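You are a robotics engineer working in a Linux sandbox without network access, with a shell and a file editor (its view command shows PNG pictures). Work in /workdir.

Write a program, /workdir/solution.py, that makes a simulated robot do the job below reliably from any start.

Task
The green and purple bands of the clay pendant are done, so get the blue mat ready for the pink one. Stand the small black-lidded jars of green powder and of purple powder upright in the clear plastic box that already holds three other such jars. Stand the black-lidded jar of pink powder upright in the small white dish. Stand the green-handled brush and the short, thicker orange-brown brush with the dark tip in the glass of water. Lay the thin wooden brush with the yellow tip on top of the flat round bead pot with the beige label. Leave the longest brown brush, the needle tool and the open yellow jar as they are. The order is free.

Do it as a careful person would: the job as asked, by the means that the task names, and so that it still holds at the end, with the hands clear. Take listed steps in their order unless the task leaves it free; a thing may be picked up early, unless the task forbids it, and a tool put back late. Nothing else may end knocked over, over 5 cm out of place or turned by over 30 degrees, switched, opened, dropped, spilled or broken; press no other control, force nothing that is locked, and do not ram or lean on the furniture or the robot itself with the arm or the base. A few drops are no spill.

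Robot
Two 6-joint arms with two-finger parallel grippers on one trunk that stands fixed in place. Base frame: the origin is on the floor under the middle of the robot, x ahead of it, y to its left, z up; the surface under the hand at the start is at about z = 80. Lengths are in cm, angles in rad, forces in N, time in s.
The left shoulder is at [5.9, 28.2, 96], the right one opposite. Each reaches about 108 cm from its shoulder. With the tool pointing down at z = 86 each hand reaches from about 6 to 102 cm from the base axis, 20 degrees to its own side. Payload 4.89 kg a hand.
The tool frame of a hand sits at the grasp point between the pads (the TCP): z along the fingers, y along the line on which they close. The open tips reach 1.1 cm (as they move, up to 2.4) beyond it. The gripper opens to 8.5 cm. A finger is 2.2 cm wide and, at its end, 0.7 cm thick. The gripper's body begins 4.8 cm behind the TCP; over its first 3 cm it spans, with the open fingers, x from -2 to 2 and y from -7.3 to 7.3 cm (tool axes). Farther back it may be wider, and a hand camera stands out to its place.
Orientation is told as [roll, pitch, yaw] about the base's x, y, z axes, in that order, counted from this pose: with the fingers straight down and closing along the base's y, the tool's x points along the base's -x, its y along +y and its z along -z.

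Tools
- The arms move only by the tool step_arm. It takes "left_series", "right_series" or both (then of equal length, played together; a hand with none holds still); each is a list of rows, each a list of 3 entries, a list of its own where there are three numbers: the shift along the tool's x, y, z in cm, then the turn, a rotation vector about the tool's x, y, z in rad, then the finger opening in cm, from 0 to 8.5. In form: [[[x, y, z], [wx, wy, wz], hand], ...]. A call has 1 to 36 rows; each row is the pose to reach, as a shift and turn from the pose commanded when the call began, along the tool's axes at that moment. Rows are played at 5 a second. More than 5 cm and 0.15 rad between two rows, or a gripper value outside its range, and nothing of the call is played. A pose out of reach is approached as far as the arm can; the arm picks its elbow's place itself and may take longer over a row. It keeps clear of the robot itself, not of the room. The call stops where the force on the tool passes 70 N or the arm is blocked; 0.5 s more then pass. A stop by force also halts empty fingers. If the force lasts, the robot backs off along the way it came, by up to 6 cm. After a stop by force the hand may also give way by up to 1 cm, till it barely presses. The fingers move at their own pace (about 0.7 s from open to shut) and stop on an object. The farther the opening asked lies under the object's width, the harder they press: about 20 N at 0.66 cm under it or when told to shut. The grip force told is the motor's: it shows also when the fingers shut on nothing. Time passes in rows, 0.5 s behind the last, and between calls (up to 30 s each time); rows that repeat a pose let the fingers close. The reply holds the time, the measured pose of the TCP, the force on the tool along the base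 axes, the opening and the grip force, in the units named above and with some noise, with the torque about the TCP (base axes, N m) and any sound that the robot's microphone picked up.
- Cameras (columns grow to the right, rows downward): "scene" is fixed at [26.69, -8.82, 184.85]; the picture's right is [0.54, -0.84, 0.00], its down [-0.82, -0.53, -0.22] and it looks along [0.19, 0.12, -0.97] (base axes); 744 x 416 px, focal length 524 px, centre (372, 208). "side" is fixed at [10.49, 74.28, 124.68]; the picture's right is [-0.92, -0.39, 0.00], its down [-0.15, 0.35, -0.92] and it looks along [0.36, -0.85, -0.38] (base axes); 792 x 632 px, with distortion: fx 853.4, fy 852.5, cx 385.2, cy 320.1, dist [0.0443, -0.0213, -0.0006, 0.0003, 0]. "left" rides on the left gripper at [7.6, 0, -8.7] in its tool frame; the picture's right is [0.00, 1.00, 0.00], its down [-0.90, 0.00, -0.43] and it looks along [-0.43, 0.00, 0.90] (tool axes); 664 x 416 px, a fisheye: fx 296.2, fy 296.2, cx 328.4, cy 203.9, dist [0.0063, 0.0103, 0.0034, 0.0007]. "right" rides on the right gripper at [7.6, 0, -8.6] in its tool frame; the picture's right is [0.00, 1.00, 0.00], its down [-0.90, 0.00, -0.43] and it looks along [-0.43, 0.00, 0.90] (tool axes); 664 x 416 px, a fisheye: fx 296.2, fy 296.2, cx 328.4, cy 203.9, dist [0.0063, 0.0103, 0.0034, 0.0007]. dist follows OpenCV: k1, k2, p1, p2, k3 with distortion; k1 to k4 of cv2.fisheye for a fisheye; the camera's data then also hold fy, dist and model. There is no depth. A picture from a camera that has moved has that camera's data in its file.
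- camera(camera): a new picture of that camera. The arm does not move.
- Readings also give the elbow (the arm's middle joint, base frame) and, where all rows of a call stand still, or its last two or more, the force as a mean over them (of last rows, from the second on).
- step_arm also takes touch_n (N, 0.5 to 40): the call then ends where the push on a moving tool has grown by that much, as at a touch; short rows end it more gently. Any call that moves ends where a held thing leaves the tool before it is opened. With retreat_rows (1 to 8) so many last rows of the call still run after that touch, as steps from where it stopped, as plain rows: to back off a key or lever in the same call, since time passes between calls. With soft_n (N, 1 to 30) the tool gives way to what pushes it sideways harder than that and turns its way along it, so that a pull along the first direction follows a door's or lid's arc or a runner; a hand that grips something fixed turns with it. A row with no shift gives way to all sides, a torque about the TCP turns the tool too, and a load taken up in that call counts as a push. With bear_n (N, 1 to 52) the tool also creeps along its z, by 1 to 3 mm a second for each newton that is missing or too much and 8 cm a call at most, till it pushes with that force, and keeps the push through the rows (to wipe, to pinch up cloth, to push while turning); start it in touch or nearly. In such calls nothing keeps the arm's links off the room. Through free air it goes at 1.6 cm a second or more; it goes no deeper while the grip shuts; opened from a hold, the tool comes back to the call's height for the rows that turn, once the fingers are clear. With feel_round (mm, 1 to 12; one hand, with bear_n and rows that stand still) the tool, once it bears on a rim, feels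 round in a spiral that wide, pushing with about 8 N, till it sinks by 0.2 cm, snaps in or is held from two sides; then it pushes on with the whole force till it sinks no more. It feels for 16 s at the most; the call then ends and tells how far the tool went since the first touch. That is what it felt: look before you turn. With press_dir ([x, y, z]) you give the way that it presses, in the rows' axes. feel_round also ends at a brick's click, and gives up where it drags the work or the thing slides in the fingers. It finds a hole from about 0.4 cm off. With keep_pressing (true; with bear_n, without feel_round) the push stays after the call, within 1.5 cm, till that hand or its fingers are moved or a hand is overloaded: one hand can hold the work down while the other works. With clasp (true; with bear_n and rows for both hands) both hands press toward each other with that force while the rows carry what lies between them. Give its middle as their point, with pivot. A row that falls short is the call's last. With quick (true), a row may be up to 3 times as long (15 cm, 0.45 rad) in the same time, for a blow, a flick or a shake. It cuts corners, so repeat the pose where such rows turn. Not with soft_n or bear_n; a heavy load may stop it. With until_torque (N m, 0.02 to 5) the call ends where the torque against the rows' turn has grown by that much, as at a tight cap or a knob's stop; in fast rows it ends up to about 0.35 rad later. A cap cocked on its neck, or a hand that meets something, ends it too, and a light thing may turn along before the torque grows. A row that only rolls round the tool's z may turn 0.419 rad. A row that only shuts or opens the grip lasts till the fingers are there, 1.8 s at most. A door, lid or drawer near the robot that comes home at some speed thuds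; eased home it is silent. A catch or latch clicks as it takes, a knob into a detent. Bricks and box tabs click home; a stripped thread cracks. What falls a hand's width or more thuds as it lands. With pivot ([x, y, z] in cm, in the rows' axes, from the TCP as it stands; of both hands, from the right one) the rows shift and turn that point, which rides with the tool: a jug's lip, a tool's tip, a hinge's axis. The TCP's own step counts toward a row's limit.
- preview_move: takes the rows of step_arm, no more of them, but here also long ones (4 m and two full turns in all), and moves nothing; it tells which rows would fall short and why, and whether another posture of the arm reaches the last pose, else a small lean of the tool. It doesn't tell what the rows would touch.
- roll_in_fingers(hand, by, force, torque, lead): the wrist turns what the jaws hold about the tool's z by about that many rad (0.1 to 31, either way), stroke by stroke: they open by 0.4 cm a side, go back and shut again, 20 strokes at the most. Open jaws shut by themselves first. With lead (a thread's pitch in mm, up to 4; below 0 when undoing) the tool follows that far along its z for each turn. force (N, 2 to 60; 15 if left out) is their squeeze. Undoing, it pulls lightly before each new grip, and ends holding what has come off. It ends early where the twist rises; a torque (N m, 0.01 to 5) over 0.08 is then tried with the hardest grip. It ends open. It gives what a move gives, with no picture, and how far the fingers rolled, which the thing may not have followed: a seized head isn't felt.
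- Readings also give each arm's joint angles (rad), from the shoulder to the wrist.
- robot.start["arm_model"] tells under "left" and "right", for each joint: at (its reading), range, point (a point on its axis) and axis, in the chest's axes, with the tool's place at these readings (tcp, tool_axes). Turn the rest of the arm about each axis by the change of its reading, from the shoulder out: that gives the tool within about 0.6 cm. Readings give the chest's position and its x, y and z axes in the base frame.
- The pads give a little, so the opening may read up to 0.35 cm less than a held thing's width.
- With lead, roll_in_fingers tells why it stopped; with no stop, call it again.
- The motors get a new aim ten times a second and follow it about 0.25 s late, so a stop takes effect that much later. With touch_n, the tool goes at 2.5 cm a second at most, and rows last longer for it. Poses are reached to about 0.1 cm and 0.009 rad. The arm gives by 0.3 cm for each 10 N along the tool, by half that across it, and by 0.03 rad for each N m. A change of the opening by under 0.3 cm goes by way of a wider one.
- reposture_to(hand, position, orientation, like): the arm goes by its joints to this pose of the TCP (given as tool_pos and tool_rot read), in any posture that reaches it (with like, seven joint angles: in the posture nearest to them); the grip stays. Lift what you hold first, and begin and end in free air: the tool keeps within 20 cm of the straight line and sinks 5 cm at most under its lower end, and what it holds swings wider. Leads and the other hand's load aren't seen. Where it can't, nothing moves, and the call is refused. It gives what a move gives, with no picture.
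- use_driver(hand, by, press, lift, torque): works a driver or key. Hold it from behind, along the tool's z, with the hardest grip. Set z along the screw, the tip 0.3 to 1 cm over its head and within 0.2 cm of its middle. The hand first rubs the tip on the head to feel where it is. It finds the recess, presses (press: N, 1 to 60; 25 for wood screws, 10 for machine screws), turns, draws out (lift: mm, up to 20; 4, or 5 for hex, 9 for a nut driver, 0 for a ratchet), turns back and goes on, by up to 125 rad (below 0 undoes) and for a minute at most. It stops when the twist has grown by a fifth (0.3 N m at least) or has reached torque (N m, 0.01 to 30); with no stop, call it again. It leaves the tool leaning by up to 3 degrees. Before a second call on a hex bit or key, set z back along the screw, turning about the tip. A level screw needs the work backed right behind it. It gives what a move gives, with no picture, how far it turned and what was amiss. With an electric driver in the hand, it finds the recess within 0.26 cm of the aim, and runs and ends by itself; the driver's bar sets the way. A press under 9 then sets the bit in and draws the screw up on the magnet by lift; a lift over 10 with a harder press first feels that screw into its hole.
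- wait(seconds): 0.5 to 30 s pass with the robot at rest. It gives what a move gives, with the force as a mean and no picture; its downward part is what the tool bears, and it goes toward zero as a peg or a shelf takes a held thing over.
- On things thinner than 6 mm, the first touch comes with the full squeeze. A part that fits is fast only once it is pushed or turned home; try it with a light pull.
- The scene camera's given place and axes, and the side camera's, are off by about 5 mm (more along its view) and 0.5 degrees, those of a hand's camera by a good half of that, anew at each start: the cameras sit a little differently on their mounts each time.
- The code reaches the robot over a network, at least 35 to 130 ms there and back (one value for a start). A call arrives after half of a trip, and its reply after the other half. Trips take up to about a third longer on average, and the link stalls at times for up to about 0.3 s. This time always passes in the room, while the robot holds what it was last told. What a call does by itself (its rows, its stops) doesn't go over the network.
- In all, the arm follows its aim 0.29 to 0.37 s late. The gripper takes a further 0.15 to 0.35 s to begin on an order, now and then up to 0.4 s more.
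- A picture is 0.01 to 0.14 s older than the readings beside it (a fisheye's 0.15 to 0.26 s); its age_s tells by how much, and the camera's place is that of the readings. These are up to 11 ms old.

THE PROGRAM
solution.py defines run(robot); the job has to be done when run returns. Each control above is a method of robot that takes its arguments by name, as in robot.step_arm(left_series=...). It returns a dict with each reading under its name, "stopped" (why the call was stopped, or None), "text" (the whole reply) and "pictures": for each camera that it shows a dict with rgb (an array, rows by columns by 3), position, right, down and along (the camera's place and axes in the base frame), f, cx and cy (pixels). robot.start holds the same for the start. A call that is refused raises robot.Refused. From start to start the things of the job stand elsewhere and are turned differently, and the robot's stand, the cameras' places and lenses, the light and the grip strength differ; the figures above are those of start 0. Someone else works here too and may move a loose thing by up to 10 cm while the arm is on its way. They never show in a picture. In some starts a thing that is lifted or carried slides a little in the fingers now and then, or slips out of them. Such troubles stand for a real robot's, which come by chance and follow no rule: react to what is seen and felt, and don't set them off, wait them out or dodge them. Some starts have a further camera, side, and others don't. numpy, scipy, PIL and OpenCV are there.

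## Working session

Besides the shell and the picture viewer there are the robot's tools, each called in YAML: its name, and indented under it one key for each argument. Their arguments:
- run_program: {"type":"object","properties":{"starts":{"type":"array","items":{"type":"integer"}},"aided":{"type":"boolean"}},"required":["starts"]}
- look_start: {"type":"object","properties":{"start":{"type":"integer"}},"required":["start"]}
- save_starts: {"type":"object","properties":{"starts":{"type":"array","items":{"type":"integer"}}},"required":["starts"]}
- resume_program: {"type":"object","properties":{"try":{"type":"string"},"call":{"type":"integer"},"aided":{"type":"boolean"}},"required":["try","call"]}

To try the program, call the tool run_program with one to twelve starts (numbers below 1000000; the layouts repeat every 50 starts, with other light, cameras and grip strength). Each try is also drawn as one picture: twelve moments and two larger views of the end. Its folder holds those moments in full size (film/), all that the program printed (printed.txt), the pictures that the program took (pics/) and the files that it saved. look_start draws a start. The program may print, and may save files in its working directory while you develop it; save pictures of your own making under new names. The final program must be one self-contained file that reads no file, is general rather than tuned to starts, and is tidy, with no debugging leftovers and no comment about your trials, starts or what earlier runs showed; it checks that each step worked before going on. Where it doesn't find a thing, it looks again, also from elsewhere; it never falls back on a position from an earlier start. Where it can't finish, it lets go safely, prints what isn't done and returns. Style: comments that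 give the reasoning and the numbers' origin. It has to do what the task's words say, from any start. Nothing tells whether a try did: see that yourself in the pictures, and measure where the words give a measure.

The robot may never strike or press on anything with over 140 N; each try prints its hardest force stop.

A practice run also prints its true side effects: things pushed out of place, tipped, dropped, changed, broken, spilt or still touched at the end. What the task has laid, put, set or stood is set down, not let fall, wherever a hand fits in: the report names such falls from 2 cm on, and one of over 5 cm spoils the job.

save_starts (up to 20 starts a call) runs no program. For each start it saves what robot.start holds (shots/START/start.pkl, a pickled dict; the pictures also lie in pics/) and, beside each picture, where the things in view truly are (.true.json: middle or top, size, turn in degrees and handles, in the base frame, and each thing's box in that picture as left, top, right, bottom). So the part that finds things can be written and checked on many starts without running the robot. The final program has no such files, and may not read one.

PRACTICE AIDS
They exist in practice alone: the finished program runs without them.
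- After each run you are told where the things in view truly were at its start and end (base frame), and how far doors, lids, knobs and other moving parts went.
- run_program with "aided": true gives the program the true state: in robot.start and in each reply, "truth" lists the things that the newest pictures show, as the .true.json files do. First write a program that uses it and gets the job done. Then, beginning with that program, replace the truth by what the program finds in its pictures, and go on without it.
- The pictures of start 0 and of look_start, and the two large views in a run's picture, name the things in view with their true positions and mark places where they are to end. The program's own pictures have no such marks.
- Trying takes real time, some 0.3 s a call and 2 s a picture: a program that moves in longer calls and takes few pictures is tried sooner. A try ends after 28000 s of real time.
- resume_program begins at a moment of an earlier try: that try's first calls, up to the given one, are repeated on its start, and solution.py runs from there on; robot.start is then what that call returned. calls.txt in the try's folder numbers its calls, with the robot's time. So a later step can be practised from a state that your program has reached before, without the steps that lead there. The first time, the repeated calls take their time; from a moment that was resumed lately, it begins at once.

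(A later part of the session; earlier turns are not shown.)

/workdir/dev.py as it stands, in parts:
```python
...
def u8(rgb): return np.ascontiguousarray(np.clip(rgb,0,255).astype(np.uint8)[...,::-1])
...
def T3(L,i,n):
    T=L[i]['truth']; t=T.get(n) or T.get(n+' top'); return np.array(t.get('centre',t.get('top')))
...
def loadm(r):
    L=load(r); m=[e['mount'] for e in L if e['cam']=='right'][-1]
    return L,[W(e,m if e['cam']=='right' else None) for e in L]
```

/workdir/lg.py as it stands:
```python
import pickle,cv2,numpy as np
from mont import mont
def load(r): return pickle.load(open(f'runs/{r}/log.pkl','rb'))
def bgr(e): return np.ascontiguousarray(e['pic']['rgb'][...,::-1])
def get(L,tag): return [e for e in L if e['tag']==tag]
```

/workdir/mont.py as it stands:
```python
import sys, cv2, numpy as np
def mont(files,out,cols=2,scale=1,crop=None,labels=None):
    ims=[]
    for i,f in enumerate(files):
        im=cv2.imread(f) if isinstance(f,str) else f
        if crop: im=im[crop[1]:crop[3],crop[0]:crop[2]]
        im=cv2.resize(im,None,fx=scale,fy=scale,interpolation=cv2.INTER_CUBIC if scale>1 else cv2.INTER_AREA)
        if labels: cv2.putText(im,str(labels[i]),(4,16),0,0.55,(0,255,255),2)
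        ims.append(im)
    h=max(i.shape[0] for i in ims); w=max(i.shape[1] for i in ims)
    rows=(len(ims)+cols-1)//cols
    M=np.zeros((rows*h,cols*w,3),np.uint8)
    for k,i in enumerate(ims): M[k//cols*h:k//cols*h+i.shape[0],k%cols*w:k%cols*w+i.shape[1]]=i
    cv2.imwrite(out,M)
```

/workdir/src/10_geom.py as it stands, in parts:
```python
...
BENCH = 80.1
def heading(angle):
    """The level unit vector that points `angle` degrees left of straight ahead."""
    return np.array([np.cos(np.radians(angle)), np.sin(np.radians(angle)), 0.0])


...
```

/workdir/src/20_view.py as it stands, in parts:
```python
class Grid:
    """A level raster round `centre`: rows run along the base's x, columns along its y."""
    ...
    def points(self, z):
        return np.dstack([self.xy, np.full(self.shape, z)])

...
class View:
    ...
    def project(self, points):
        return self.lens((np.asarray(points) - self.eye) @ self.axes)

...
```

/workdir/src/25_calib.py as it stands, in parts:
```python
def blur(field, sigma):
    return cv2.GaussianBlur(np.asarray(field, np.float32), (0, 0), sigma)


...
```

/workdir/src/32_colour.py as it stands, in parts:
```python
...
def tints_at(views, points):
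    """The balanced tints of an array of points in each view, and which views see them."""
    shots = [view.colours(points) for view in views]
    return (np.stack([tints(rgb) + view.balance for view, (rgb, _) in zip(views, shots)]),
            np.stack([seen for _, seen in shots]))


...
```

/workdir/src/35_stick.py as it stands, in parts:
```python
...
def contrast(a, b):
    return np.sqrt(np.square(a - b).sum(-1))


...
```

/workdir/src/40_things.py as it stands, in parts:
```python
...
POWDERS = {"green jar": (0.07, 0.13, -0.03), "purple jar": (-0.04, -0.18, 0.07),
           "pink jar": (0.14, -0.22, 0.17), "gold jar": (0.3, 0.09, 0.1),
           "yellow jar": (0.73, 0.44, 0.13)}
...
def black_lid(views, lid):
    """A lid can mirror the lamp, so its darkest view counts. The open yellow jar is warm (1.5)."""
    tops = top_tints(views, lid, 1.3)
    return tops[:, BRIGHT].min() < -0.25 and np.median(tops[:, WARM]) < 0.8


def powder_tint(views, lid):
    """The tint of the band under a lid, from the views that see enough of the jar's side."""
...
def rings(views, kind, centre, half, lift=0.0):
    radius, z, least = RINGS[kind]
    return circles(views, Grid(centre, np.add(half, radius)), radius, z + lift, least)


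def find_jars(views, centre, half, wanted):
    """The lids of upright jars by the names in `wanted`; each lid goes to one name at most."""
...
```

run_program:
  starts: [9,10,11,12,13,14,15,16]
  aided: true

```text
start 9: the program ran to its end; ended at 359 s after 169 calls; force stops 0; side effects: none; picture: runs/009_start9/film.png
truly, at the start (base frame, cm): green mica jar middle [60.0, -13.0, 81.8], turned 35.0 degrees; clear pigment box top [68.9, -30.6, 80.1], turned -116.0 degrees; purple mica jar middle [55.3, 19.9, 81.8], turned 92.0 degrees; pink mica jar middle [60.5, 13.1, 81.8], turned 28.0 degrees; mixing dish top [47.3, 20.9, 80.5], turned -21.0 degrees; thin paint brush middle [47.4, 1.7, 80.4], turned -69.0 degrees; water cup top [44.5, -11.9, 80.6], turned -90.0 degrees; round paint brush middle [41.2, 1.5, 80.4], turned 92.0 degrees; bead pot middle [57.2, -3.4, 80.7], turned 67.0 degrees; short paint brush middle [44.2, -0.5, 80.4], turned -79.0 degrees; gold mica jar lid middle [63.8, -31.5, 83.0], turned -13.0 degrees; green mica jar lid middle [60.0, -13.0, 83.0], turned 35.0 degrees; silver mica jar lid middle [67.3, -27.1, 81.9], turned 163.0 degrees; silver mica jar middle [66.9, -28.3, 81.9], turned 163.0 degrees; gold mica jar middle [63.8, -31.5, 81.8], turned -13.0 degrees; clay scrap middle [54.0, -39.4, 84.6], turned 168.0 degrees
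truly, at the end (base frame, cm): green mica jar middle [72.3, -30.5, 81.8], turned 25.0 degrees; clear pigment box top [68.9, -30.6, 80.1], turned -116.0 degrees; purple mica jar middle [71.4, -26.3, 81.8], turned 157.0 degrees; pink mica jar middle [47.0, 20.9, 82.2], turned 28.0 degrees; mixing dish top [47.3, 20.9, 80.5], turned -21.0 degrees; thin paint brush middle [41.6, -12.6, 88.0], turned 3.0 degrees; water cup top [44.5, -11.9, 80.6], turned -90.0 degrees; round paint brush middle [57.3, -3.4, 81.8], turned 95.0 degrees; bead pot middle [57.2, -3.4, 80.7], turned 67.0 degrees; short paint brush middle [41.7, -11.9, 87.8], turned 0.0 degrees; glaze pot lid middle [58.0, -50.5, 84.3], turned 166.0 degrees; clay scrap middle [54.0, -39.4, 84.6], turned 168.0 degrees; clear plastic bag middle [53.8, -39.3, 84.5]; clay scrap middle [53.8, -39.6, 83.9], turned -124.0 degrees; clay scrap middle [54.2, -39.3, 83.2], turned -170.0 degrees; paper wipe middle [46.8, -57.8, 80.6]

start 10: the program ran to its end; ended at 354 s after 170 calls; force stops 0; side effects: none; picture: runs/009_start10/film.png
truly, at the start (base frame, cm): green mica jar middle [60.0, -3.0, 81.8], turned 35.0 degrees; clear pigment box top [68.9, -20.6, 80.1], turned -116.0 degrees; purple mica jar middle [55.3, 29.9, 81.8], turned 92.0 degrees; pink mica jar middle [60.5, 23.1, 81.8], turned 28.0 degrees; mixing dish top [43.7, 31.2, 80.5], turned 178.0 degrees; thin paint brush middle [47.4, 11.7, 80.4], turned -69.0 degrees; water cup top [44.5, -1.9, 80.7], turned -90.0 degrees; round paint brush middle [41.2, 11.5, 80.4], turned 92.0 degrees; bead pot middle [57.2, 6.6, 80.7], turned 67.0 degrees; short paint brush middle [44.2, 9.5, 80.4], turned -79.0 degrees; gold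 mica jar lid middle [63.8, -21.5, 83.0], turned -13.0 degrees; green mica jar lid middle [60.0, -3.0, 83.0], turned 35.0 degrees; silver mica jar lid middle [67.3, -17.1, 81.9], turned 163.0 degrees; purple mica jar lid middle [55.3, 29.9, 83.0], turned 92.0 degrees; silver mica jar middle [66.9, -18.3, 81.9], turned 163.0 degrees; copper mica jar lid middle [67.7, -21.5, 81.9], turned -155.0 degrees
truly, at the end (base frame, cm): green mica jar middle [72.2, -20.5, 81.8], turned 25.0 degrees; clear pigment box top [68.9, -20.6, 80.1], turned -116.0 degrees; purple mica jar middle [72.0, -16.3, 81.8], turned 156.0 degrees; pink mica jar middle [43.7, 31.3, 82.2], turned 28.0 degrees; mixing dish top [43.7, 31.2, 80.5], turned 178.0 degrees; thin paint brush middle [41.6, -2.5, 88.0], turned 0.0 degrees; water cup top [44.5, -1.9, 80.6], turned -90.0 degrees; round paint brush middle [57.2, 6.6, 81.8], turned 95.0 degrees; bead pot middle [57.2, 6.6, 80.7], turned 67.0 degrees; short paint brush middle [41.7, -1.9, 87.8], turned 0.0 degrees; paper wipe middle [46.8, -47.8, 80.6]; glaze pot lid middle [58.0, -40.5, 84.3], turned 166.0 degrees; round clay blank middle [46.8, -59.2, 80.7], turned -90.0 degrees; glaze pot middle [58.0, -40.5, 82.3], turned 166.0 degrees; baking tile middle [50.0, -62.5, 80.3], turned -87.0 degrees; clay scrap middle [54.0, -29.4, 84.6], turned 168.0 degrees

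start 11: the program ran to its end; ended at 376 s after 171 calls; force stops 0; side effects: none; picture: runs/009_start11/film.png
truly, at the start (base frame, cm): green mica jar middle [55.0, -3.0, 81.8], turned 35.0 degrees; clear pigment box top [63.9, -20.6, 80.1], turned -116.0 degrees; purple mica jar middle [50.3, 29.9, 81.8], turned 92.0 degrees; pink mica jar middle [55.5, 23.1, 81.8], turned 28.0 degrees; mixing dish top [39.8, 30.9, 80.5], turned -68.0 degrees; thin paint brush middle [42.4, 11.7, 80.4], turned -69.0 degrees; water cup top [39.5, -1.9, 80.7], turned -90.0 degrees; round paint brush middle [36.2, 11.5, 80.4], turned 92.0 degrees; bead pot middle [52.2, 6.6, 80.7], turned 67.0 degrees; short paint brush middle [39.2, 9.5, 80.4], turned -79.0 degrees; green mica jar lid middle [55.0, -3.0, 83.0], turned 35.0 degrees; gold mica jar lid middle [58.8, -21.5, 83.0], turned -13.0 degrees; silver mica jar lid middle [62.3, -17.1, 81.9], turned 163.0 degrees; silver mica jar middle [61.9, -18.3, 81.9], turned 163.0 degrees; gold mica jar middle [58.8, -21.5, 81.8], turned -13.0 degrees; copper mica jar lid middle [62.7, -21.5, 81.9], turned -155.0 degrees
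truly, at the end (base frame, cm): green mica jar middle [67.0, -20.9, 81.8], turned 26.0 degrees; clear pigment box top [63.9, -20.6, 80.1], turned -116.0 degrees; purple mica jar middle [66.6, -16.3, 81.8], turned 142.0 degrees; pink mica jar middle [39.7, 30.9, 82.2], turned 29.0 degrees; mixing dish top [39.8, 30.9, 80.5], turned -68.0 degrees; thin paint brush middle [36.6, -2.5, 88.0], turned 1.0 degrees; water cup top [39.5, -1.9, 80.6], turned -90.0 degrees; round paint brush middle [52.3, 6.5, 81.8], turned 95.0 degrees; bead pot middle [52.2, 6.6, 80.7], turned 67.0 degrees; short paint brush middle [36.7, -1.8, 87.8], turned 0.0 degrees; glaze pot lid middle [53.0, -40.5, 84.3], turned 166.0 degrees; paper wipe middle [41.8, -47.8, 80.6]; glaze pot middle [53.0, -40.5, 82.3], turned 166.0 degrees; round clay blank middle [41.8, -59.2, 80.7], turned -90.0 degrees; baking tile middle [45.0, -62.5, 80.3], turned -87.0 degrees; clay scrap middle [49.0, -29.4, 84.6], turned 168.0 degrees

start 12: the program ran to its end; ended at 368 s after 169 calls; force stops 0; side effects: none; picture: runs/009_start12/film.png
truly, at the start (base frame, cm): green mica jar middle [60.0, -2.9, 81.8], turned 35.0 degrees; clear pigment box top [68.9, -20.6, 80.1], turned -116.0 degrees; purple mica jar middle [55.3, 29.9, 81.8], turned 92.0 degrees; pink mica jar middle [60.5, 23.1, 81.8], turned 28.0 degrees; mixing dish top [46.4, 30.7, 80.5], turned -67.0 degrees; thin paint brush middle [47.4, 11.7, 80.4], turned -69.0 degrees; water cup top [44.5, -1.9, 80.6], turned -90.0 degrees; round paint brush middle [41.2, 11.5, 80.4], turned 92.0 degrees; bead pot middle [57.2, 6.6, 80.7], turned 67.0 degrees; short paint brush middle [44.2, 9.5, 80.4], turned -79.0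 degrees; purple mica jar lid middle [55.3, 29.9, 83.0], turned 92.0 degrees; mixing dish middle [46.4, 30.7, 81.5], turned -67.0 degrees; brush water glass middle [44.5, -1.8, 83.9], turned -90.0 degrees; pink mica jar lid middle [60.5, 23.1, 83.0], turned 28.0 degrees; green mica jar lid middle [60.0, -2.9, 83.0], turned 35.0 degrees; glitter pot lid middle [52.9, -2.1, 80.9], turned -70.0 degrees
truly, at the end (base frame, cm): green mica jar middle [72.2, -20.7, 81.8], turned 22.0 degrees; clear pigment box top [68.9, -20.6, 80.1], turned -116.0 degrees; purple mica jar middle [71.6, -16.4, 81.8], turned 142.0 degrees; pink mica jar middle [46.4, 30.8, 82.2], turned 28.0 degrees; mixing dish top [46.4, 30.7, 80.5], turned -67.0 degrees; thin paint brush middle [41.5, -1.3, 88.0], turned 0.0 degrees; water cup top [44.5, -1.9, 80.6], turned -90.0 degrees; round paint brush middle [57.3, 6.7, 81.8], turned 95.0 degrees; bead pot middle [57.2, 6.6, 80.7], turned 67.0 degrees; short paint brush middle [41.7, -2.0, 87.8], turned 1.0 degrees; paper wipe middle [46.8, -47.8, 80.6]; glaze pot lid middle [58.0, -40.5, 84.3], turned 166.0 degrees; round clay blank middle [46.8, -59.2, 80.7], turned -90.0 degrees; glaze pot middle [58.0, -40.5, 82.3], turned 166.0 degrees; baking tile middle [50.0, -62.5, 80.3], turned -87.0 degrees; clay scrap middle [54.0, -29.4, 84.6], turned 168.0 degrees

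start 13: the program ran to its end; ended at 362 s after 171 calls; force stops 0; side effects: none; picture: runs/009_start13/film.png
truly, at the start (base frame, cm): green mica jar middle [65.0, -8.0, 81.8], turned 35.0 degrees; clear pigment box top [73.9, -25.7, 80.1], turned -116.0 degrees; purple mica jar middle [60.3, 24.9, 81.8], turned 92.0 degrees; pink mica jar middle [65.5, 18.1, 81.8], turned 28.0 degrees; mixing dish top [51.4, 25.4, 80.5], turned -19.0 degrees; thin paint brush middle [52.4, 6.7, 80.4], turned -69.0 degrees; water cup top [49.5, -6.9, 80.6], turned -90.0 degrees; round paint brush middle [46.2, 6.5, 80.4], turned 92.0 degrees; bead pot middle [62.2, 1.6, 80.7], turned 67.0 degrees; short paint brush middle [49.2, 4.5, 80.4], turned -79.0 degrees; clay scrap middle [59.0, -34.4, 84.6], turned 168.0 degrees; clear plastic bag middle [58.8, -34.3, 84.5]; clay scrap middle [58.8, -34.6, 83.9], turned -124.0 degrees; gold mica jar lid middle [68.8, -26.5, 83.0], turned -13.0 degrees; clay scrap middle [59.2, -34.3, 83.2], turned -170.0 degrees; long paint brush middle [54.9, -10.8, 80.5], turned -7.0 degrees
truly, at the end (base frame, cm): green mica jar middle [76.9, -25.8, 81.8], turned 25.0 degrees; clear pigment box top [73.9, -25.7, 80.1], turned -116.0 degrees; purple mica jar middle [76.6, -21.5, 81.8], turned 142.0 degrees; pink mica jar middle [51.4, 25.4, 82.2], turned 28.0 degrees; mixing dish top [51.4, 25.4, 80.5], turned -19.0 degrees; thin paint brush middle [46.5, -7.4, 88.0], turned -3.0 degrees; water cup top [49.5, -6.9, 80.6], turned -90.0 degrees; round paint brush middle [62.3, 1.6, 81.8], turned 95.0 degrees; bead pot middle [62.2, 1.6, 80.7], turned 67.0 degrees; short paint brush middle [46.7, -6.7, 87.8],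 turned -1.0 degrees; paper wipe middle [51.8, -52.8, 80.6]; glaze pot lid middle [63.0, -45.5, 84.3], turned 166.0 degrees; clay scrap middle [59.0, -34.4, 84.6], turned 168.0 degrees; round clay blank middle [51.8, -64.2, 80.7], turned -90.0 degrees; clear plastic bag middle [58.8, -34.3, 84.5]; clay scrap middle [58.8, -34.6, 83.9], turned -124.0 degrees

start 14: the program ran to its end; ended at 361 s after 171 calls; force stops 0; side effects: none; picture: runs/009_start14/film.png
truly, at the start (base frame, cm): green mica jar middle [65.0, -8.0, 81.8], turned 35.0 degrees; clear pigment box top [73.9, -25.7, 80.1], turned -116.0 degrees; purple mica jar middle [60.3, 24.9, 81.8], turned 92.0 degrees; pink mica jar middle [65.5, 18.1, 81.8], turned 28.0 degrees; mixing dish top [50.0, 24.9, 80.5], turned -177.0 degrees; thin paint brush middle [52.4, 6.7, 80.4], turned -69.0 degrees; water cup top [49.5, -6.9, 80.6], turned -90.0 degrees; round paint brush middle [46.2, 6.5, 80.4], turned 92.0 degrees; bead pot middle [62.2, 1.6, 80.7], turned 67.0 degrees; short paint brush middle [49.2, 4.5, 80.4], turned -79.0 degrees; purple mica jar lid middle [60.3, 24.9, 83.0], turned 92.0 degrees; pink mica jar lid middle [65.5, 18.1, 83.0], turned 28.0 degrees; clay scrap middle [59.0, -34.4, 84.6], turned 168.0 degrees; clear plastic bag middle [58.8, -34.3, 84.5]; gold mica jar lid middle [68.8, -26.5, 83.0], turned -13.0 degrees; clay scrap middle [58.8, -34.6, 83.9], turned -124.0 degrees
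truly, at the end (base frame, cm): green mica jar middle [77.1, -25.5, 81.8], turned 26.0 degrees; clear pigment box top [73.9, -25.7, 80.1], turned -116.0 degrees; purple mica jar middle [77.3, -21.5, 81.8], turned 157.0 degrees; pink mica jar middle [50.0, 24.9, 82.2], turned 28.0 degrees; mixing dish top [50.0, 24.9, 80.5], turned -177.0 degrees; thin paint brush middle [46.5, -7.5, 88.0], turned -3.0 degrees; water cup top [49.5, -6.9, 80.6], turned -90.0 degrees; round paint brush middle [62.2, 1.6, 81.8], turned 95.0 degrees; bead pot middle [62.2, 1.6, 80.7], turned 67.0 degrees; short paint brush middle [46.7, -6.7, 87.8], turned -1.0 degrees; paper wipe middle [51.8, -52.8, 80.6]; glaze pot lid middle [63.0, -45.5, 84.3], turned 166.0 degrees; clay scrap middle [59.0, -34.4, 84.6], turned 168.0 degrees; clear plastic bag middle [58.8, -34.3, 84.5]; clay scrap middle [58.8, -34.6, 83.9], turned -124.0 degrees; round clay blank middle [51.8, -64.2, 80.7], turned -90.0 degrees

start 15: the program ran to its end; ended at 354 s after 170 calls; force stops 0; side effects: none; picture: runs/009_start15/film.png
truly, at the start (base frame, cm): green mica jar middle [60.0, -8.0, 81.8], turned 35.0 degrees; clear pigment box top [68.9, -25.6, 80.1], turned -116.0 degrees; purple mica jar middle [55.3, 24.9, 81.8], turned 92.0 degrees; pink mica jar middle [60.5, 18.1, 81.8], turned 28.0 degrees; mixing dish top [44.4, 26.1, 80.5], turned -177.0 degrees; thin paint brush middle [47.4, 6.7, 80.4], turned -69.0 degrees; water cup top [44.5, -6.9, 80.7], turned -90.0 degrees; round paint brush middle [41.2, 6.5, 80.4], turned 92.0 degrees; bead pot middle [57.2, 1.6, 80.7], turned 67.0 degrees; short paint brush middle [44.2, 4.5, 80.4], turned -79.0 degrees; purple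 mica jar lid middle [55.3, 24.9, 83.0], turned 92.0 degrees; mixing dish middle [44.4, 26.1, 81.5], turned -177.0 degrees; pink mica jar lid middle [60.5, 18.1, 83.0], turned 28.0 degrees; green mica jar lid middle [60.0, -8.0, 83.0], turned 35.0 degrees; oval clay pendant middle [50.0, 17.3, 80.3], turned -60.0 degrees; paper scrap middle [48.7, 16.5, 80.3]
truly, at the end (base frame, cm): green mica jar middle [71.9, -25.8, 81.8], turned 25.0 degrees; clear pigment box top [68.9, -25.7, 80.1], turned -116.0 degrees; purple mica jar middle [71.4, -21.4, 81.8], turned 142.0 degrees; pink mica jar middle [44.4, 26.1, 82.2], turned 28.0 degrees; mixing dish top [44.4, 26.1, 80.5], turned -177.0 degrees; thin paint brush middle [41.6, -6.1, 88.0], turned -2.0 degrees; water cup top [44.5, -6.9, 80.6], turned -90.0 degrees; round paint brush middle [57.2, 1.6, 81.8], turned 95.0 degrees; bead pot middle [57.2, 1.6, 80.7], turned 67.0 degrees; short paint brush middle [41.7, -6.8, 87.8], turned -2.0 degrees; glaze pot lid middle [58.0, -45.5, 84.3], turned 166.0 degrees; paper wipe middle [46.8, -52.8, 80.6]; clay scrap middle [54.0, -34.4, 84.6], turned 168.0 degrees; glaze pot middle [58.0, -45.5, 82.3], turned 166.0 degrees; clear plastic bag middle [53.8, -34.3, 84.5]; clay scrap middle [53.8, -34.6, 83.9], turned -124.0 degrees

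start 16: the program ran to its end; ended at 357 s after 171 calls; force stops 0; side effects: none; picture: runs/009_start16/film.png
truly, at the start (base frame, cm): green mica jar middle [65.0, -8.0, 81.8], turned 35.0 degrees; clear pigment box top [73.9, -25.7, 80.1], turned -116.0 degrees; purple mica jar middle [60.3, 24.9, 81.8], turned 92.0 degrees; pink mica jar middle [65.5, 18.1, 81.8], turned 28.0 degrees; mixing dish top [51.1, 26.1, 80.5], turned 84.0 degrees; thin paint brush middle [52.4, 6.7, 80.4], turned -69.0 degrees; water cup top [49.5, -6.9, 80.7], turned -90.0 degrees; round paint brush middle [46.2, 6.5, 80.4], turned 92.0 degrees; bead pot middle [62.2, 1.6, 80.7], turned 67.0 degrees; short paint brush middle [49.2, 4.5, 80.4], turned -79.0 degrees; purple mica jar lid middle [60.3, 24.9, 83.0], turned 92.0 degrees; pink mica jar lid middle [65.5, 18.1, 83.0], turned 28.0 degrees; plain card middle [81.3, 18.6, 80.7]; gold mica jar lid middle [68.8, -26.5, 83.0], turned -13.0 degrees; green mica jar lid middle [65.0, -8.0, 83.0], turned 35.0 degrees; black ink pad lid middle [69.5, 11.6, 81.2], turned -101.0 degrees
truly, at the end (base frame, cm): green mica jar middle [76.7, -25.7, 81.8], turned 25.0 degrees; clear pigment box top [73.9, -25.7, 80.1], turned -116.0 degrees; purple mica jar middle [76.6, -21.3, 81.8], turned 141.0 degrees; pink mica jar middle [51.0, 26.1, 82.2], turned 28.0 degrees; mixing dish top [51.1, 26.1, 80.5], turned 84.0 degrees; thin paint brush middle [46.5, -7.4, 88.0], turned -2.0 degrees; water cup top [49.5, -6.9, 80.6], turned -90.0 degrees; round paint brush middle [62.3, 1.4, 81.8], turned 95.0 degrees; bead pot middle [62.2, 1.6, 80.7], turned 67.0 degrees; short paint brush middle [46.7, -6.6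, 87.8], turned -1.0 degrees; paper wipe middle [51.8, -52.8, 80.6]; glaze pot lid middle [63.0, -45.5, 84.3], turned 166.0 degrees; clay scrap middle [59.0, -34.4, 84.6], turned 168.0 degrees; round clay blank middle [51.8, -64.2, 80.7], turned -90.0 degrees; clear plastic bag middle [58.8, -34.3, 84.5]; clay scrap middle [58.8, -34.6, 83.9], turned -124.0 degrees
```

```bash
cd /workdir && python stats.py 009 && for r in runs/009*; do echo $r; cat $r/printed.txt; grep "still_there.*glass" $r/trace.txt | sed 's/^ *//' | cut -c1-140; done; grep "rings.*glass" runs/009_start9/trace.txt | cut -c1-200
```

```text
009_start9 [0.27 0.2  0.24 0.   0.   0.  ] box 65.0/0.33/41 64.5/0.39/48 63.0/0.31/51 stand 0.76 - 0.73 0.70 inhand 0.88 0.74 again 0.52 0.54 0.64
009_start10 [-0.18 -0.07  0.33  0.01  0.    0.  ] box 65.0/0.37/41 64.5/0.37/50 64.0/0.32/61 stand 0.77 - 0.76 0.69 inhand 0.92 0.79 again 0.42 0.55 0.61
009_start11 [-0.21 -0.24 -0.32  0.    0.   -0.  ] box 65.5/0.27/40 64.5/0.35/49 65.0/0.33/53 stand 0.75 - 0.77 0.70 inhand 0.87 0.72 again 0.53 0.59 0.66
009_start12 [-0.27  0.19  0.43  0.    0.   -0.  ] box 65.0/0.35/41 64.5/0.37/50 65.0/0.34/54 stand 0.79 - 0.80 0.70 inhand 0.88 0.78 again 0.46 0.56 0.58
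009_start13 [ 0.2  -0.08 -0.18 -0.    0.01  0.  ] box 65.0/0.35/41 65.0/0.42/49 63.0/0.32/53 stand 0.78 - 0.76 0.70 inhand 0.92 0.80 again 0.53 0.58 0.63
009_start14 [-0.05  0.    0.34 -0.    0.01 -0.  ] box 65.0/0.35/41 64.5/0.37/49 64.0/0.33/60 stand 0.77 - 0.77 0.70 inhand 0.91 0.79 again 0.50 0.57 0.62
009_start15 [-0.19  0.41 -0.54  0.    0.   -0.  ] box 65.0/0.32/40 64.0/0.36/49 65.0/0.31/55 stand 0.78 - 0.81 0.71 inhand 0.90 0.77 again 0.54 0.58 0.68
009_start16 [ 0.18  0.38  0.08 -0.    0.    0.  ] box 65.0/0.37/41 64.0/0.37/51 65.0/0.32/52 stand 0.77 - 0.78 0.71 inhand 0.91 0.80 again 0.45 0.55 0.62
runs/009_start10
= still_there [ v26 glass [44.56 -1.7  87.7 ] 1.20] -> [44.45 -1.82 87.7 ] (0.0s)
= still_there [ v28 glass [44.45 -1.82 87.7 ] 1.20] -> None (0.0s)
= still_there [ v33 glass [44.52 -1.86 87.7 ] 1.20] -> [44.49 -1.83 87.7 ] (0.0s)
= still_there [ v35 glass [44.49 -1.83 87.7 ] 1.20] -> None (0.0s)
runs/009_start11
= still_there [ v26 glass [39.52 -1.74 87.7 ] 1.20] -> [39.44 -1.79 87.7 ] (0.0s)
= still_there [ v28 glass [39.44 -1.79 87.7 ] 1.20] -> None (0.0s)
= still_there [ v33 glass [39.47 -1.82 87.7 ] 1.20] -> [39.45 -1.8  87.7 ] (0.0s)
= still_there [ v35 glass [39.45 -1.8  87.7 ] 1.20] -> None (0.0s)
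runs/009_start12
= still_there [ v26 glass [44.5  -1.77 87.7 ] 1.20] -> [44.42 -1.83 87.7 ] (0.0s)
= still_there [ v28 glass [44.42 -1.83 87.7 ] 1.20] -> None (0.0s)
= still_there [ v33 glass [44.49 -1.89 87.7 ] 1.20] -> [44.48 -1.85 87.7 ] (0.0s)
= still_there [ v35 glass [44.48 -1.85 87.7 ] 1.20] -> None (0.0s)
runs/009_start13
= still_there [ v26 glass [49.58 -6.79 87.7 ] 1.20] -> [49.52 -6.76 87.7 ] (0.0s)
= still_there [ v28 glass [49.52 -6.76 87.7 ] 1.20] -> None (0.0s)
= still_there [ v33 glass [49.56 -6.85 87.7 ] 1.20] -> [49.56 -6.83 87.7 ] (0.0s)
= still_there [ v35 glass [49.56 -6.83 87.7 ] 1.20] -> None (0.0s)
runs/009_start14
= still_there [ v26 glass [49.56 -6.8  87.7 ] 1.20] -> [49.46 -6.89 87.7 ] (0.0s)
= still_there [ v28 glass [49.46 -6.89 87.7 ] 1.20] -> None (0.0s)
= still_there [ v33 glass [49.54 -6.92 87.7 ] 1.20] -> [49.46 -6.87 87.7 ] (0.0s)
= still_there [ v35 glass [49.46 -6.87 87.7 ] 1.20] -> None (0.0s)
runs/009_start15
= still_there [ v26 glass [44.56 -6.71 87.7 ] 1.20] -> [44.47 -6.78 87.7 ] (0.0s)
= still_there [ v28 glass [44.47 -6.78 87.7 ] 1.20] -> None (0.0s)
= still_there [ v33 glass [44.51 -6.86 87.7 ] 1.20] -> [44.47 -6.82 87.7 ] (0.0s)
= still_there [ v35 glass [44.47 -6.82 87.7 ] 1.20] -> None (0.0s)
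runs/009_start16
= still_there [ v26 glass [49.48 -6.78 87.7 ] 1.20] -> [49.44 -6.8  87.7 ] (0.0s)
= still_there [ v28 glass [49.44 -6.8  87.7 ] 1.20] -> None (0.0s)
= still_there [ v33 glass [49.47 -6.84 87.7 ] 1.20] -> [49.49 -6.82 87.7 ] (0.0s)
= still_there [ v35 glass [49.49 -6.82 87.7 ] 1.20] -> None (0.0s)
runs/009_start9
= still_there [ v26 glass [ 44.53 -11.84  87.7 ] 1.20] -> [ 44.49 -11.86  87.7 ] (0.0s)
= still_there [ v28 glass [ 44.49 -11.86  87.7 ] 1.20] -> None (0.0s)
= still_there [ v33 glass [ 44.52 -11.9   87.7 ] 1.20] -> [ 44.51 -11.87  87.7 ] (0.0s)
= still_there [ v35 glass [ 44.51 -11.87  87.7 ] 1.20] -> None (0.0s)
  = rings [[v1 v2 v3 v4 v5 v6] glass [53.14  1.64 80.1 ] [22.7  31.22]] -> [[0.59 [ 44.53 -11.84  87.7 ]]] (1.2s)
      = rings [[v26] glass [ 44.53 -11.84  87.7 ] 2.70 0.00] -> [[0.42 [ 44.49 -11.86  87.7 ]] [0.31 [ 50.62 -11.35  87.7 ]] [0.28 [44.41 -8.4  87.7 ]]] (0.0s)
      = rings [[v28] glass [ 44.49 -11.86  87.7 ] 2.70 0.00] -> [] (0.0s)
        = rings [[v29 v30 v31] glass [ 44.49 -11.86  87.7 ] 15] -> [[0.43 [ 44.51 -11.89  87.7 ]]] (0.2s)
        = rings [[v29 v30 v31] glass [ 44.51 -11.89  87.7 ] 15] -> [[0.44 [ 44.52 -11.9   87.7 ]]] (0.2s)
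      = rings [[v33] glass [ 44.52 -11.9   87.7 ] 2.70 0.00] -> [[0.43 [ 44.51 -11.87  87.7 ]] [0.27 [39.42 -8.32 87.7 ]]] (0.0s)
      = rings [[v35] glass [ 44.51 -11.87  87.7 ] 2.70 0.00] -> [] (0.0s)
        = rings [[v36 v37 v38] glass [ 44.51 -11.87  87.7 ] 15] -> [[0.39 [ 44.52 -11.89  87.7 ]]] (0.2s)
        = rings [[v36 v37 v38] glass [ 44.52 -11.89  87.7 ] 15] -> [[0.40 [ 44.52 -11.89  87.7 ]]] (0.2s)
```

```bash
cd /workdir && grep -h TRUTH runs/00[789]*/trace.txt | sed 's/^ *//' | awk '{print $2,$3,$4}' | sort | uniq -c; rm -f v/*.png; python - <<'P'
from dev import *
L,Vs=loadm('009_start9')
ims=[]
for i in (26,27,28,35):
    v=Vs[i]; im=u8(v.rgb)
    g=np.array([44.5,-11.87,87.7])
    for a in range(0,360,15):
        p=v.project(g+3.42*heading(a)); cv2.circle(im,tuple(int(x) for x in p),1,(0,0,255),-1)
    ims.append(im)
cv2.imwrite('v/a.png',np.vstack([np.hstack(ims[:2]),np.hstack(ims[2:])]))
P
```

```text
      1 brush water glass
      5 clay scrap [
     70 green mica jar
     10 letter stamp [63.4
      9 letter stamp [64.1
      3 letter stamp [72.3
      2 letter stamp [72.4
      1 letter stamp [73.
     48 mixing dish [47.1
     87 pink mica jar
      1 plain card [76.3
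      1 plain card [78.4
     71 purple mica jar
    152 round paint brush
    132 short paint brush
    118 thin paint brush
```

View /workdir/v/a.png

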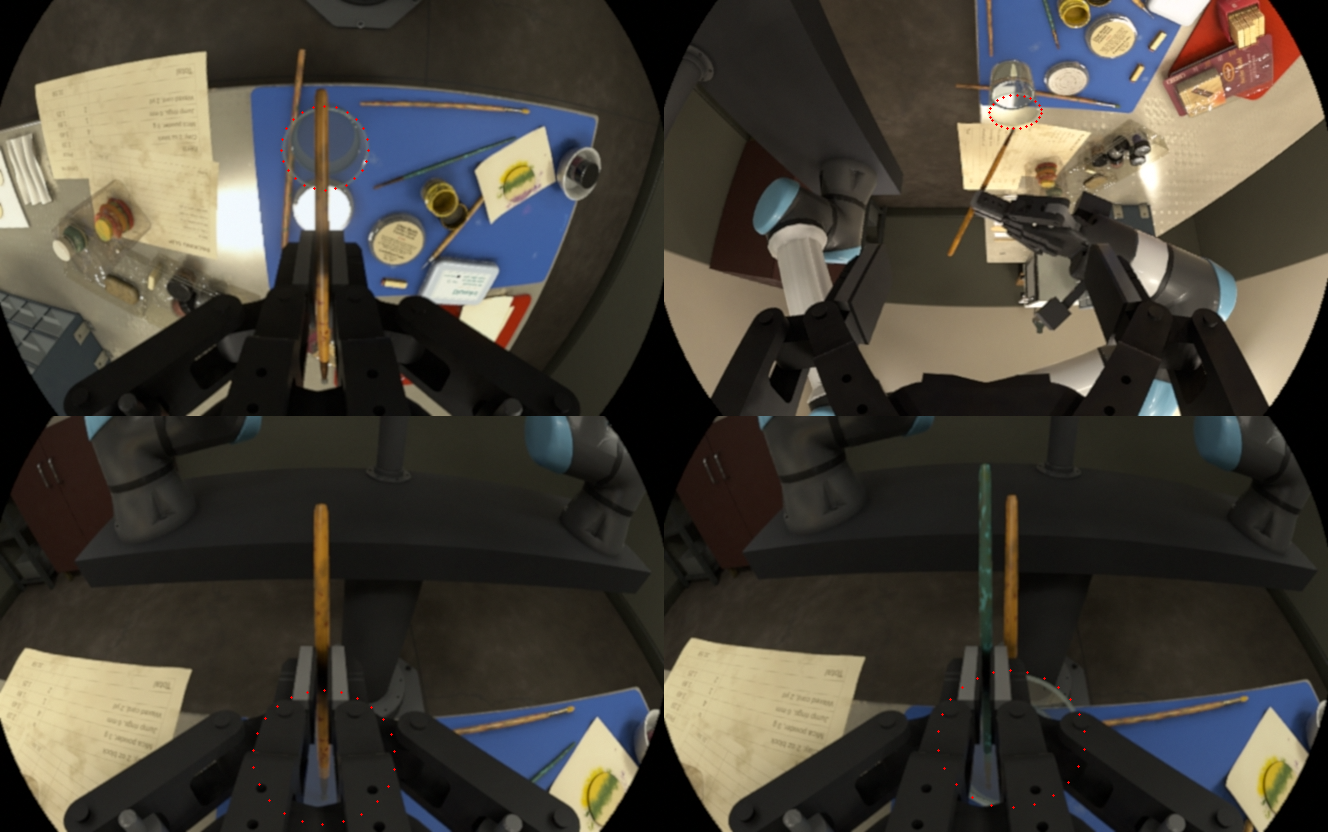

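```bash
cd /workdir && grep "TRUTH mixing dish" runs/00[789]*/trace.txt | sed 's/: */ /' | awk 'NR<8||NR>45'; grep -B3 -A2 "TRUTH brush water" runs/00[789]*/trace.txt | cut -c1-200; grep "TRUTH plain card" runs/00[789]*/trace.txt
```

```text
runs/007_start0/trace.txt TRUTH mixing dish [47.1 25.3 81.5] yaw 11.0 tilt 0
runs/007_start0/trace.txt TRUTH mixing dish [47.1 25.3 80.5] yaw 11.0 tilt None
runs/007_start0/trace.txt TRUTH mixing dish [47.1 25.3 81.5] yaw 11.0 tilt 0
runs/007_start0/trace.txt TRUTH mixing dish [47.1 25.3 80.5] yaw 11.0 tilt None
runs/007_start0/trace.txt TRUTH mixing dish [47.1 25.3 81.5] yaw 11.0 tilt 0
runs/007_start0/trace.txt TRUTH mixing dish [47.1 25.3 80.5] yaw 11.0 tilt None
runs/007_start0/trace.txt TRUTH mixing dish [47.1 25.3 81.5] yaw 11.0 tilt 0
runs/007_start0/trace.txt TRUTH mixing dish [47.1 25.3 80.5] yaw 11.0 tilt None
runs/007_start0/trace.txt TRUTH mixing dish [47.1 25.3 81.5] yaw 11.0 tilt 0
runs/007_start0/trace.txt TRUTH mixing dish [47.1 25.3 80.5] yaw 11.0 tilt None
runs/008_start1/trace.txt-    TRUTH short paint brush [48.8  6.4 89.7] yaw -79.0 tilt 1
runs/008_start1/trace.txt-    #90 r t 191.7 [50.38, -6.68, 101.44] [0. 0.] w 0.61 F [0.2, 0.5, 0.6]   
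runs/008_start1/trace.txt-    TRUTH short paint brush [52.7 -6.7 99.3] yaw 0.0 tilt 1
runs/008_start1/trace.txt:    TRUTH brush water glass [49.5 -7.  83.9] yaw -90.0 tilt 0
runs/008_start1/trace.txt-    view 26 right
runs/008_start1/trace.txt-      = rings [[v26] glass [49.41 -6.67 87.7 ] 2.70 0.00] -> [[0.49 [49.23 -6.89 87.7 ]] [0.30 [55.32 -7.67 87.7 ]]] (0.0s)
runs/008_start3/trace.txt:TRUTH plain card [78.4 19.6 80.4] yaw None tilt None
runs/008_start3/trace.txt:TRUTH plain card [76.3 18.6 80.7] yaw None tilt None
```

```bash
cd /workdir && cat > /tmp/t1.py <<'P'
import sys; sys.path.insert(0,'/workdir')
from dev import *
def changed(a,b,glass,shift=np.zeros(3),thr=0.35):
    grid=Grid(glass,4.0); pts=grid.points(BENCH+2)
    (x,),(s,)=tints_at([a],pts); b.balance=a.balance; (y,),(t,)=tints_at([b],pts+shift)
    return (contrast(blur(x,2)[...,:3],blur(y,2)[...,:3])>thr)[s&t].mean()
for r in ['007_start0']+[f'008_start{i}' for i in range(1,9)]:
    L,Vs=loadm(r); idx=[i for i,e in enumerate(L) if e['cam']=='left']
    g=T3(L,len(L)-1,'water cup')
    out=[]
    for i,j in zip(idx[::2],idx[1::2]):
        out.append('%.2f | '%changed(Vs[i],Vs[j],g,thr=.25)+' '.join('%.2f'%min(changed(Vs[i],Vs[j],g,d*heading(a),.25) for a in range(0,360,45)) for d in (1,2,4,8)))
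    print(r,'   '.join(out))
    bi=[i for i,e in enumerate(L) if e['tag'].endswith('inspect')][3:6]
    b=T3(L,len(L)-1,'clear pigment box')
    vs=[Vs[i] for i in bi]
    print('    ',[(np.round(l[:2]-b[:2],1).tolist(),powder_tint(vs,l)) for _,l in rings(vs,'jar',b,9) if black_lid(vs,l)], list(find_jars(vs,b,9,POWDERS)))
P
python /tmp/t1.py; grep -h "free_spot" runs/009_start9/trace.txt | cut -c1-200; for r in runs/009*; do grep TOUCH $r/trace.txt | awk '{printf "%s ", $7}'; echo; done
```

```text
007_start0 0.19 | 0.28 0.40 0.50 0.35
     [([-5.2, -0.8], array([0.35, 0.09, 0.13], dtype=float32)), ([2.9, 4.2], array([0.19, 0.01, 0.1 ], dtype=float32)), ([3.2, -0.2], array([0.3 , 0.11, 0.09], dtype=float32))] ['gold jar']
008_start1 0.01 | 0.24 0.37 0.46 0.40   0.02 | 0.28 0.42 0.46 0.40
     [([-5.1, -0.9], array([0.4 , 0.11, 0.14], dtype=float32)), ([2.9, 4.2], array([0.18, 0.03, 0.08], dtype=float32)), ([3.2, -0.3], array([0.28, 0.12, 0.08], dtype=float32))] ['gold jar']
008_start2 0.03 | 0.21 0.36 0.46 0.41   0.01 | 0.22 0.32 0.34 0.36
     [([-5.1, -0.9], array([0.41, 0.09, 0.15], dtype=float32)), ([3.5, 3.9], array([0.2 , 0.03, 0.09], dtype=float32)), ([3.5, -0.5], array([0.28, 0.12, 0.08], dtype=float32))] ['gold jar']
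008_start3 0.02 | 0.25 0.37 0.45 0.35   0.00 | 0.28 0.43 0.50 0.38
     [([-5.2, -0.8], array([0.38, 0.1 , 0.14], dtype=float32)), ([2.8, 4.0], array([0.2 , 0.05, 0.08], dtype=float32)), ([3.1, -0.4], array([0.29, 0.13, 0.07], dtype=float32))] ['gold jar']
008_start4 0.04 | 0.22 0.36 0.45 0.42   0.00 | 0.22 0.34 0.37 0.34
     [([-5.1, -0.8], array([0.39, 0.11, 0.15], dtype=float32)), ([2.9, 4.4], array([0.2 , 0.05, 0.08], dtype=float32)), ([3.1, 0.2], array([0.27, 0.12, 0.07], dtype=float32))] ['gold jar']
008_start5 0.01 | 0.23 0.35 0.41 0.30   0.00 | 0.25 0.40 0.44 0.31
     [([-5.1, -0.8], array([0.48, 0.09, 0.2 ], dtype=float32)), ([2.5, 4.3], array([0.19, 0.02, 0.09], dtype=float32)), ([3.3, -0.1], array([0.31, 0.12, 0.1 ], dtype=float32))] []
008_start6 0.04 | 0.18 0.32 0.43 0.38   0.01 | 0.20 0.38 0.41 0.39
     [([-5.1, -0.8], array([0.38, 0.08, 0.15], dtype=float32)), ([3.2, 4.4], array([0.22, 0.01, 0.11], dtype=float32)), ([3.2, -0.1], array([0.31, 0.11, 0.1 ], dtype=float32))] ['gold jar']
008_start7 0.01 | 0.22 0.36 0.44 0.35   0.01 | 0.25 0.38 0.43 0.35
     [([-5.1, -0.9], array([0.36, 0.1 , 0.14], dtype=float32)), ([2.7, 4.1], array([0.19, 0.03, 0.09], dtype=float32)), ([3.1, -0.1], array([0.28, 0.09, 0.09], dtype=float32))] ['gold jar']
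008_start8 0.02 | 0.20 0.32 0.43 0.40   0.00 | 0.23 0.39 0.46 0.41
     [([-5.1, -0.8], array([0.36, 0.09, 0.14], dtype=float32)), ([3.3, 4.1], array([0.18, 0.03, 0.09], dtype=float32)), ([3.1, -0.4], array([0.28, 0.12, 0.08], dtype=float32))] ['gold jar']
    = free_spot [Box([ 68.99 -30.58  83.65] 65.0 score=0.33 filled=41) True] -> [[ 72.29 -30.58] -10.00] (0.1s)
    = free_spot [Box([ 69.04 -30.63  83.65] 64.5 score=0.39 filled=48) False] -> [[ 71.44 -26.13] 64.50] (0.0s)
84.55] 84.65] 84.95] 82.55] 91.53] 82.56] 90.64] 82.53] 83.98] 
84.64] 84.57] 85.07] 82.54] 91.54] 82.52] 90.51] 82.52] 83.99] 
84.7] 84.59] 84.99] 82.54] 91.52] 82.52] 90.52] 82.53] 83.96] 
84.63] 84.7] 85.0] 82.54] 91.7] 82.52] 90.58] 82.53] 83.98] 
84.67] 84.69] 85.05] 82.53] 91.47] 82.51] 90.57] 82.53] 83.99] 
84.66] 84.69] 85.05] 82.52] 91.78] 82.54] 90.7] 82.54] 83.97] 
84.56] 84.62] 85.01] 82.54] 91.89] 82.53] 90.47] 82.53] 83.97] 
84.64] 84.47] 85.04] 82.54] 91.55] 82.51] 90.68] 82.52] 83.96] 
```

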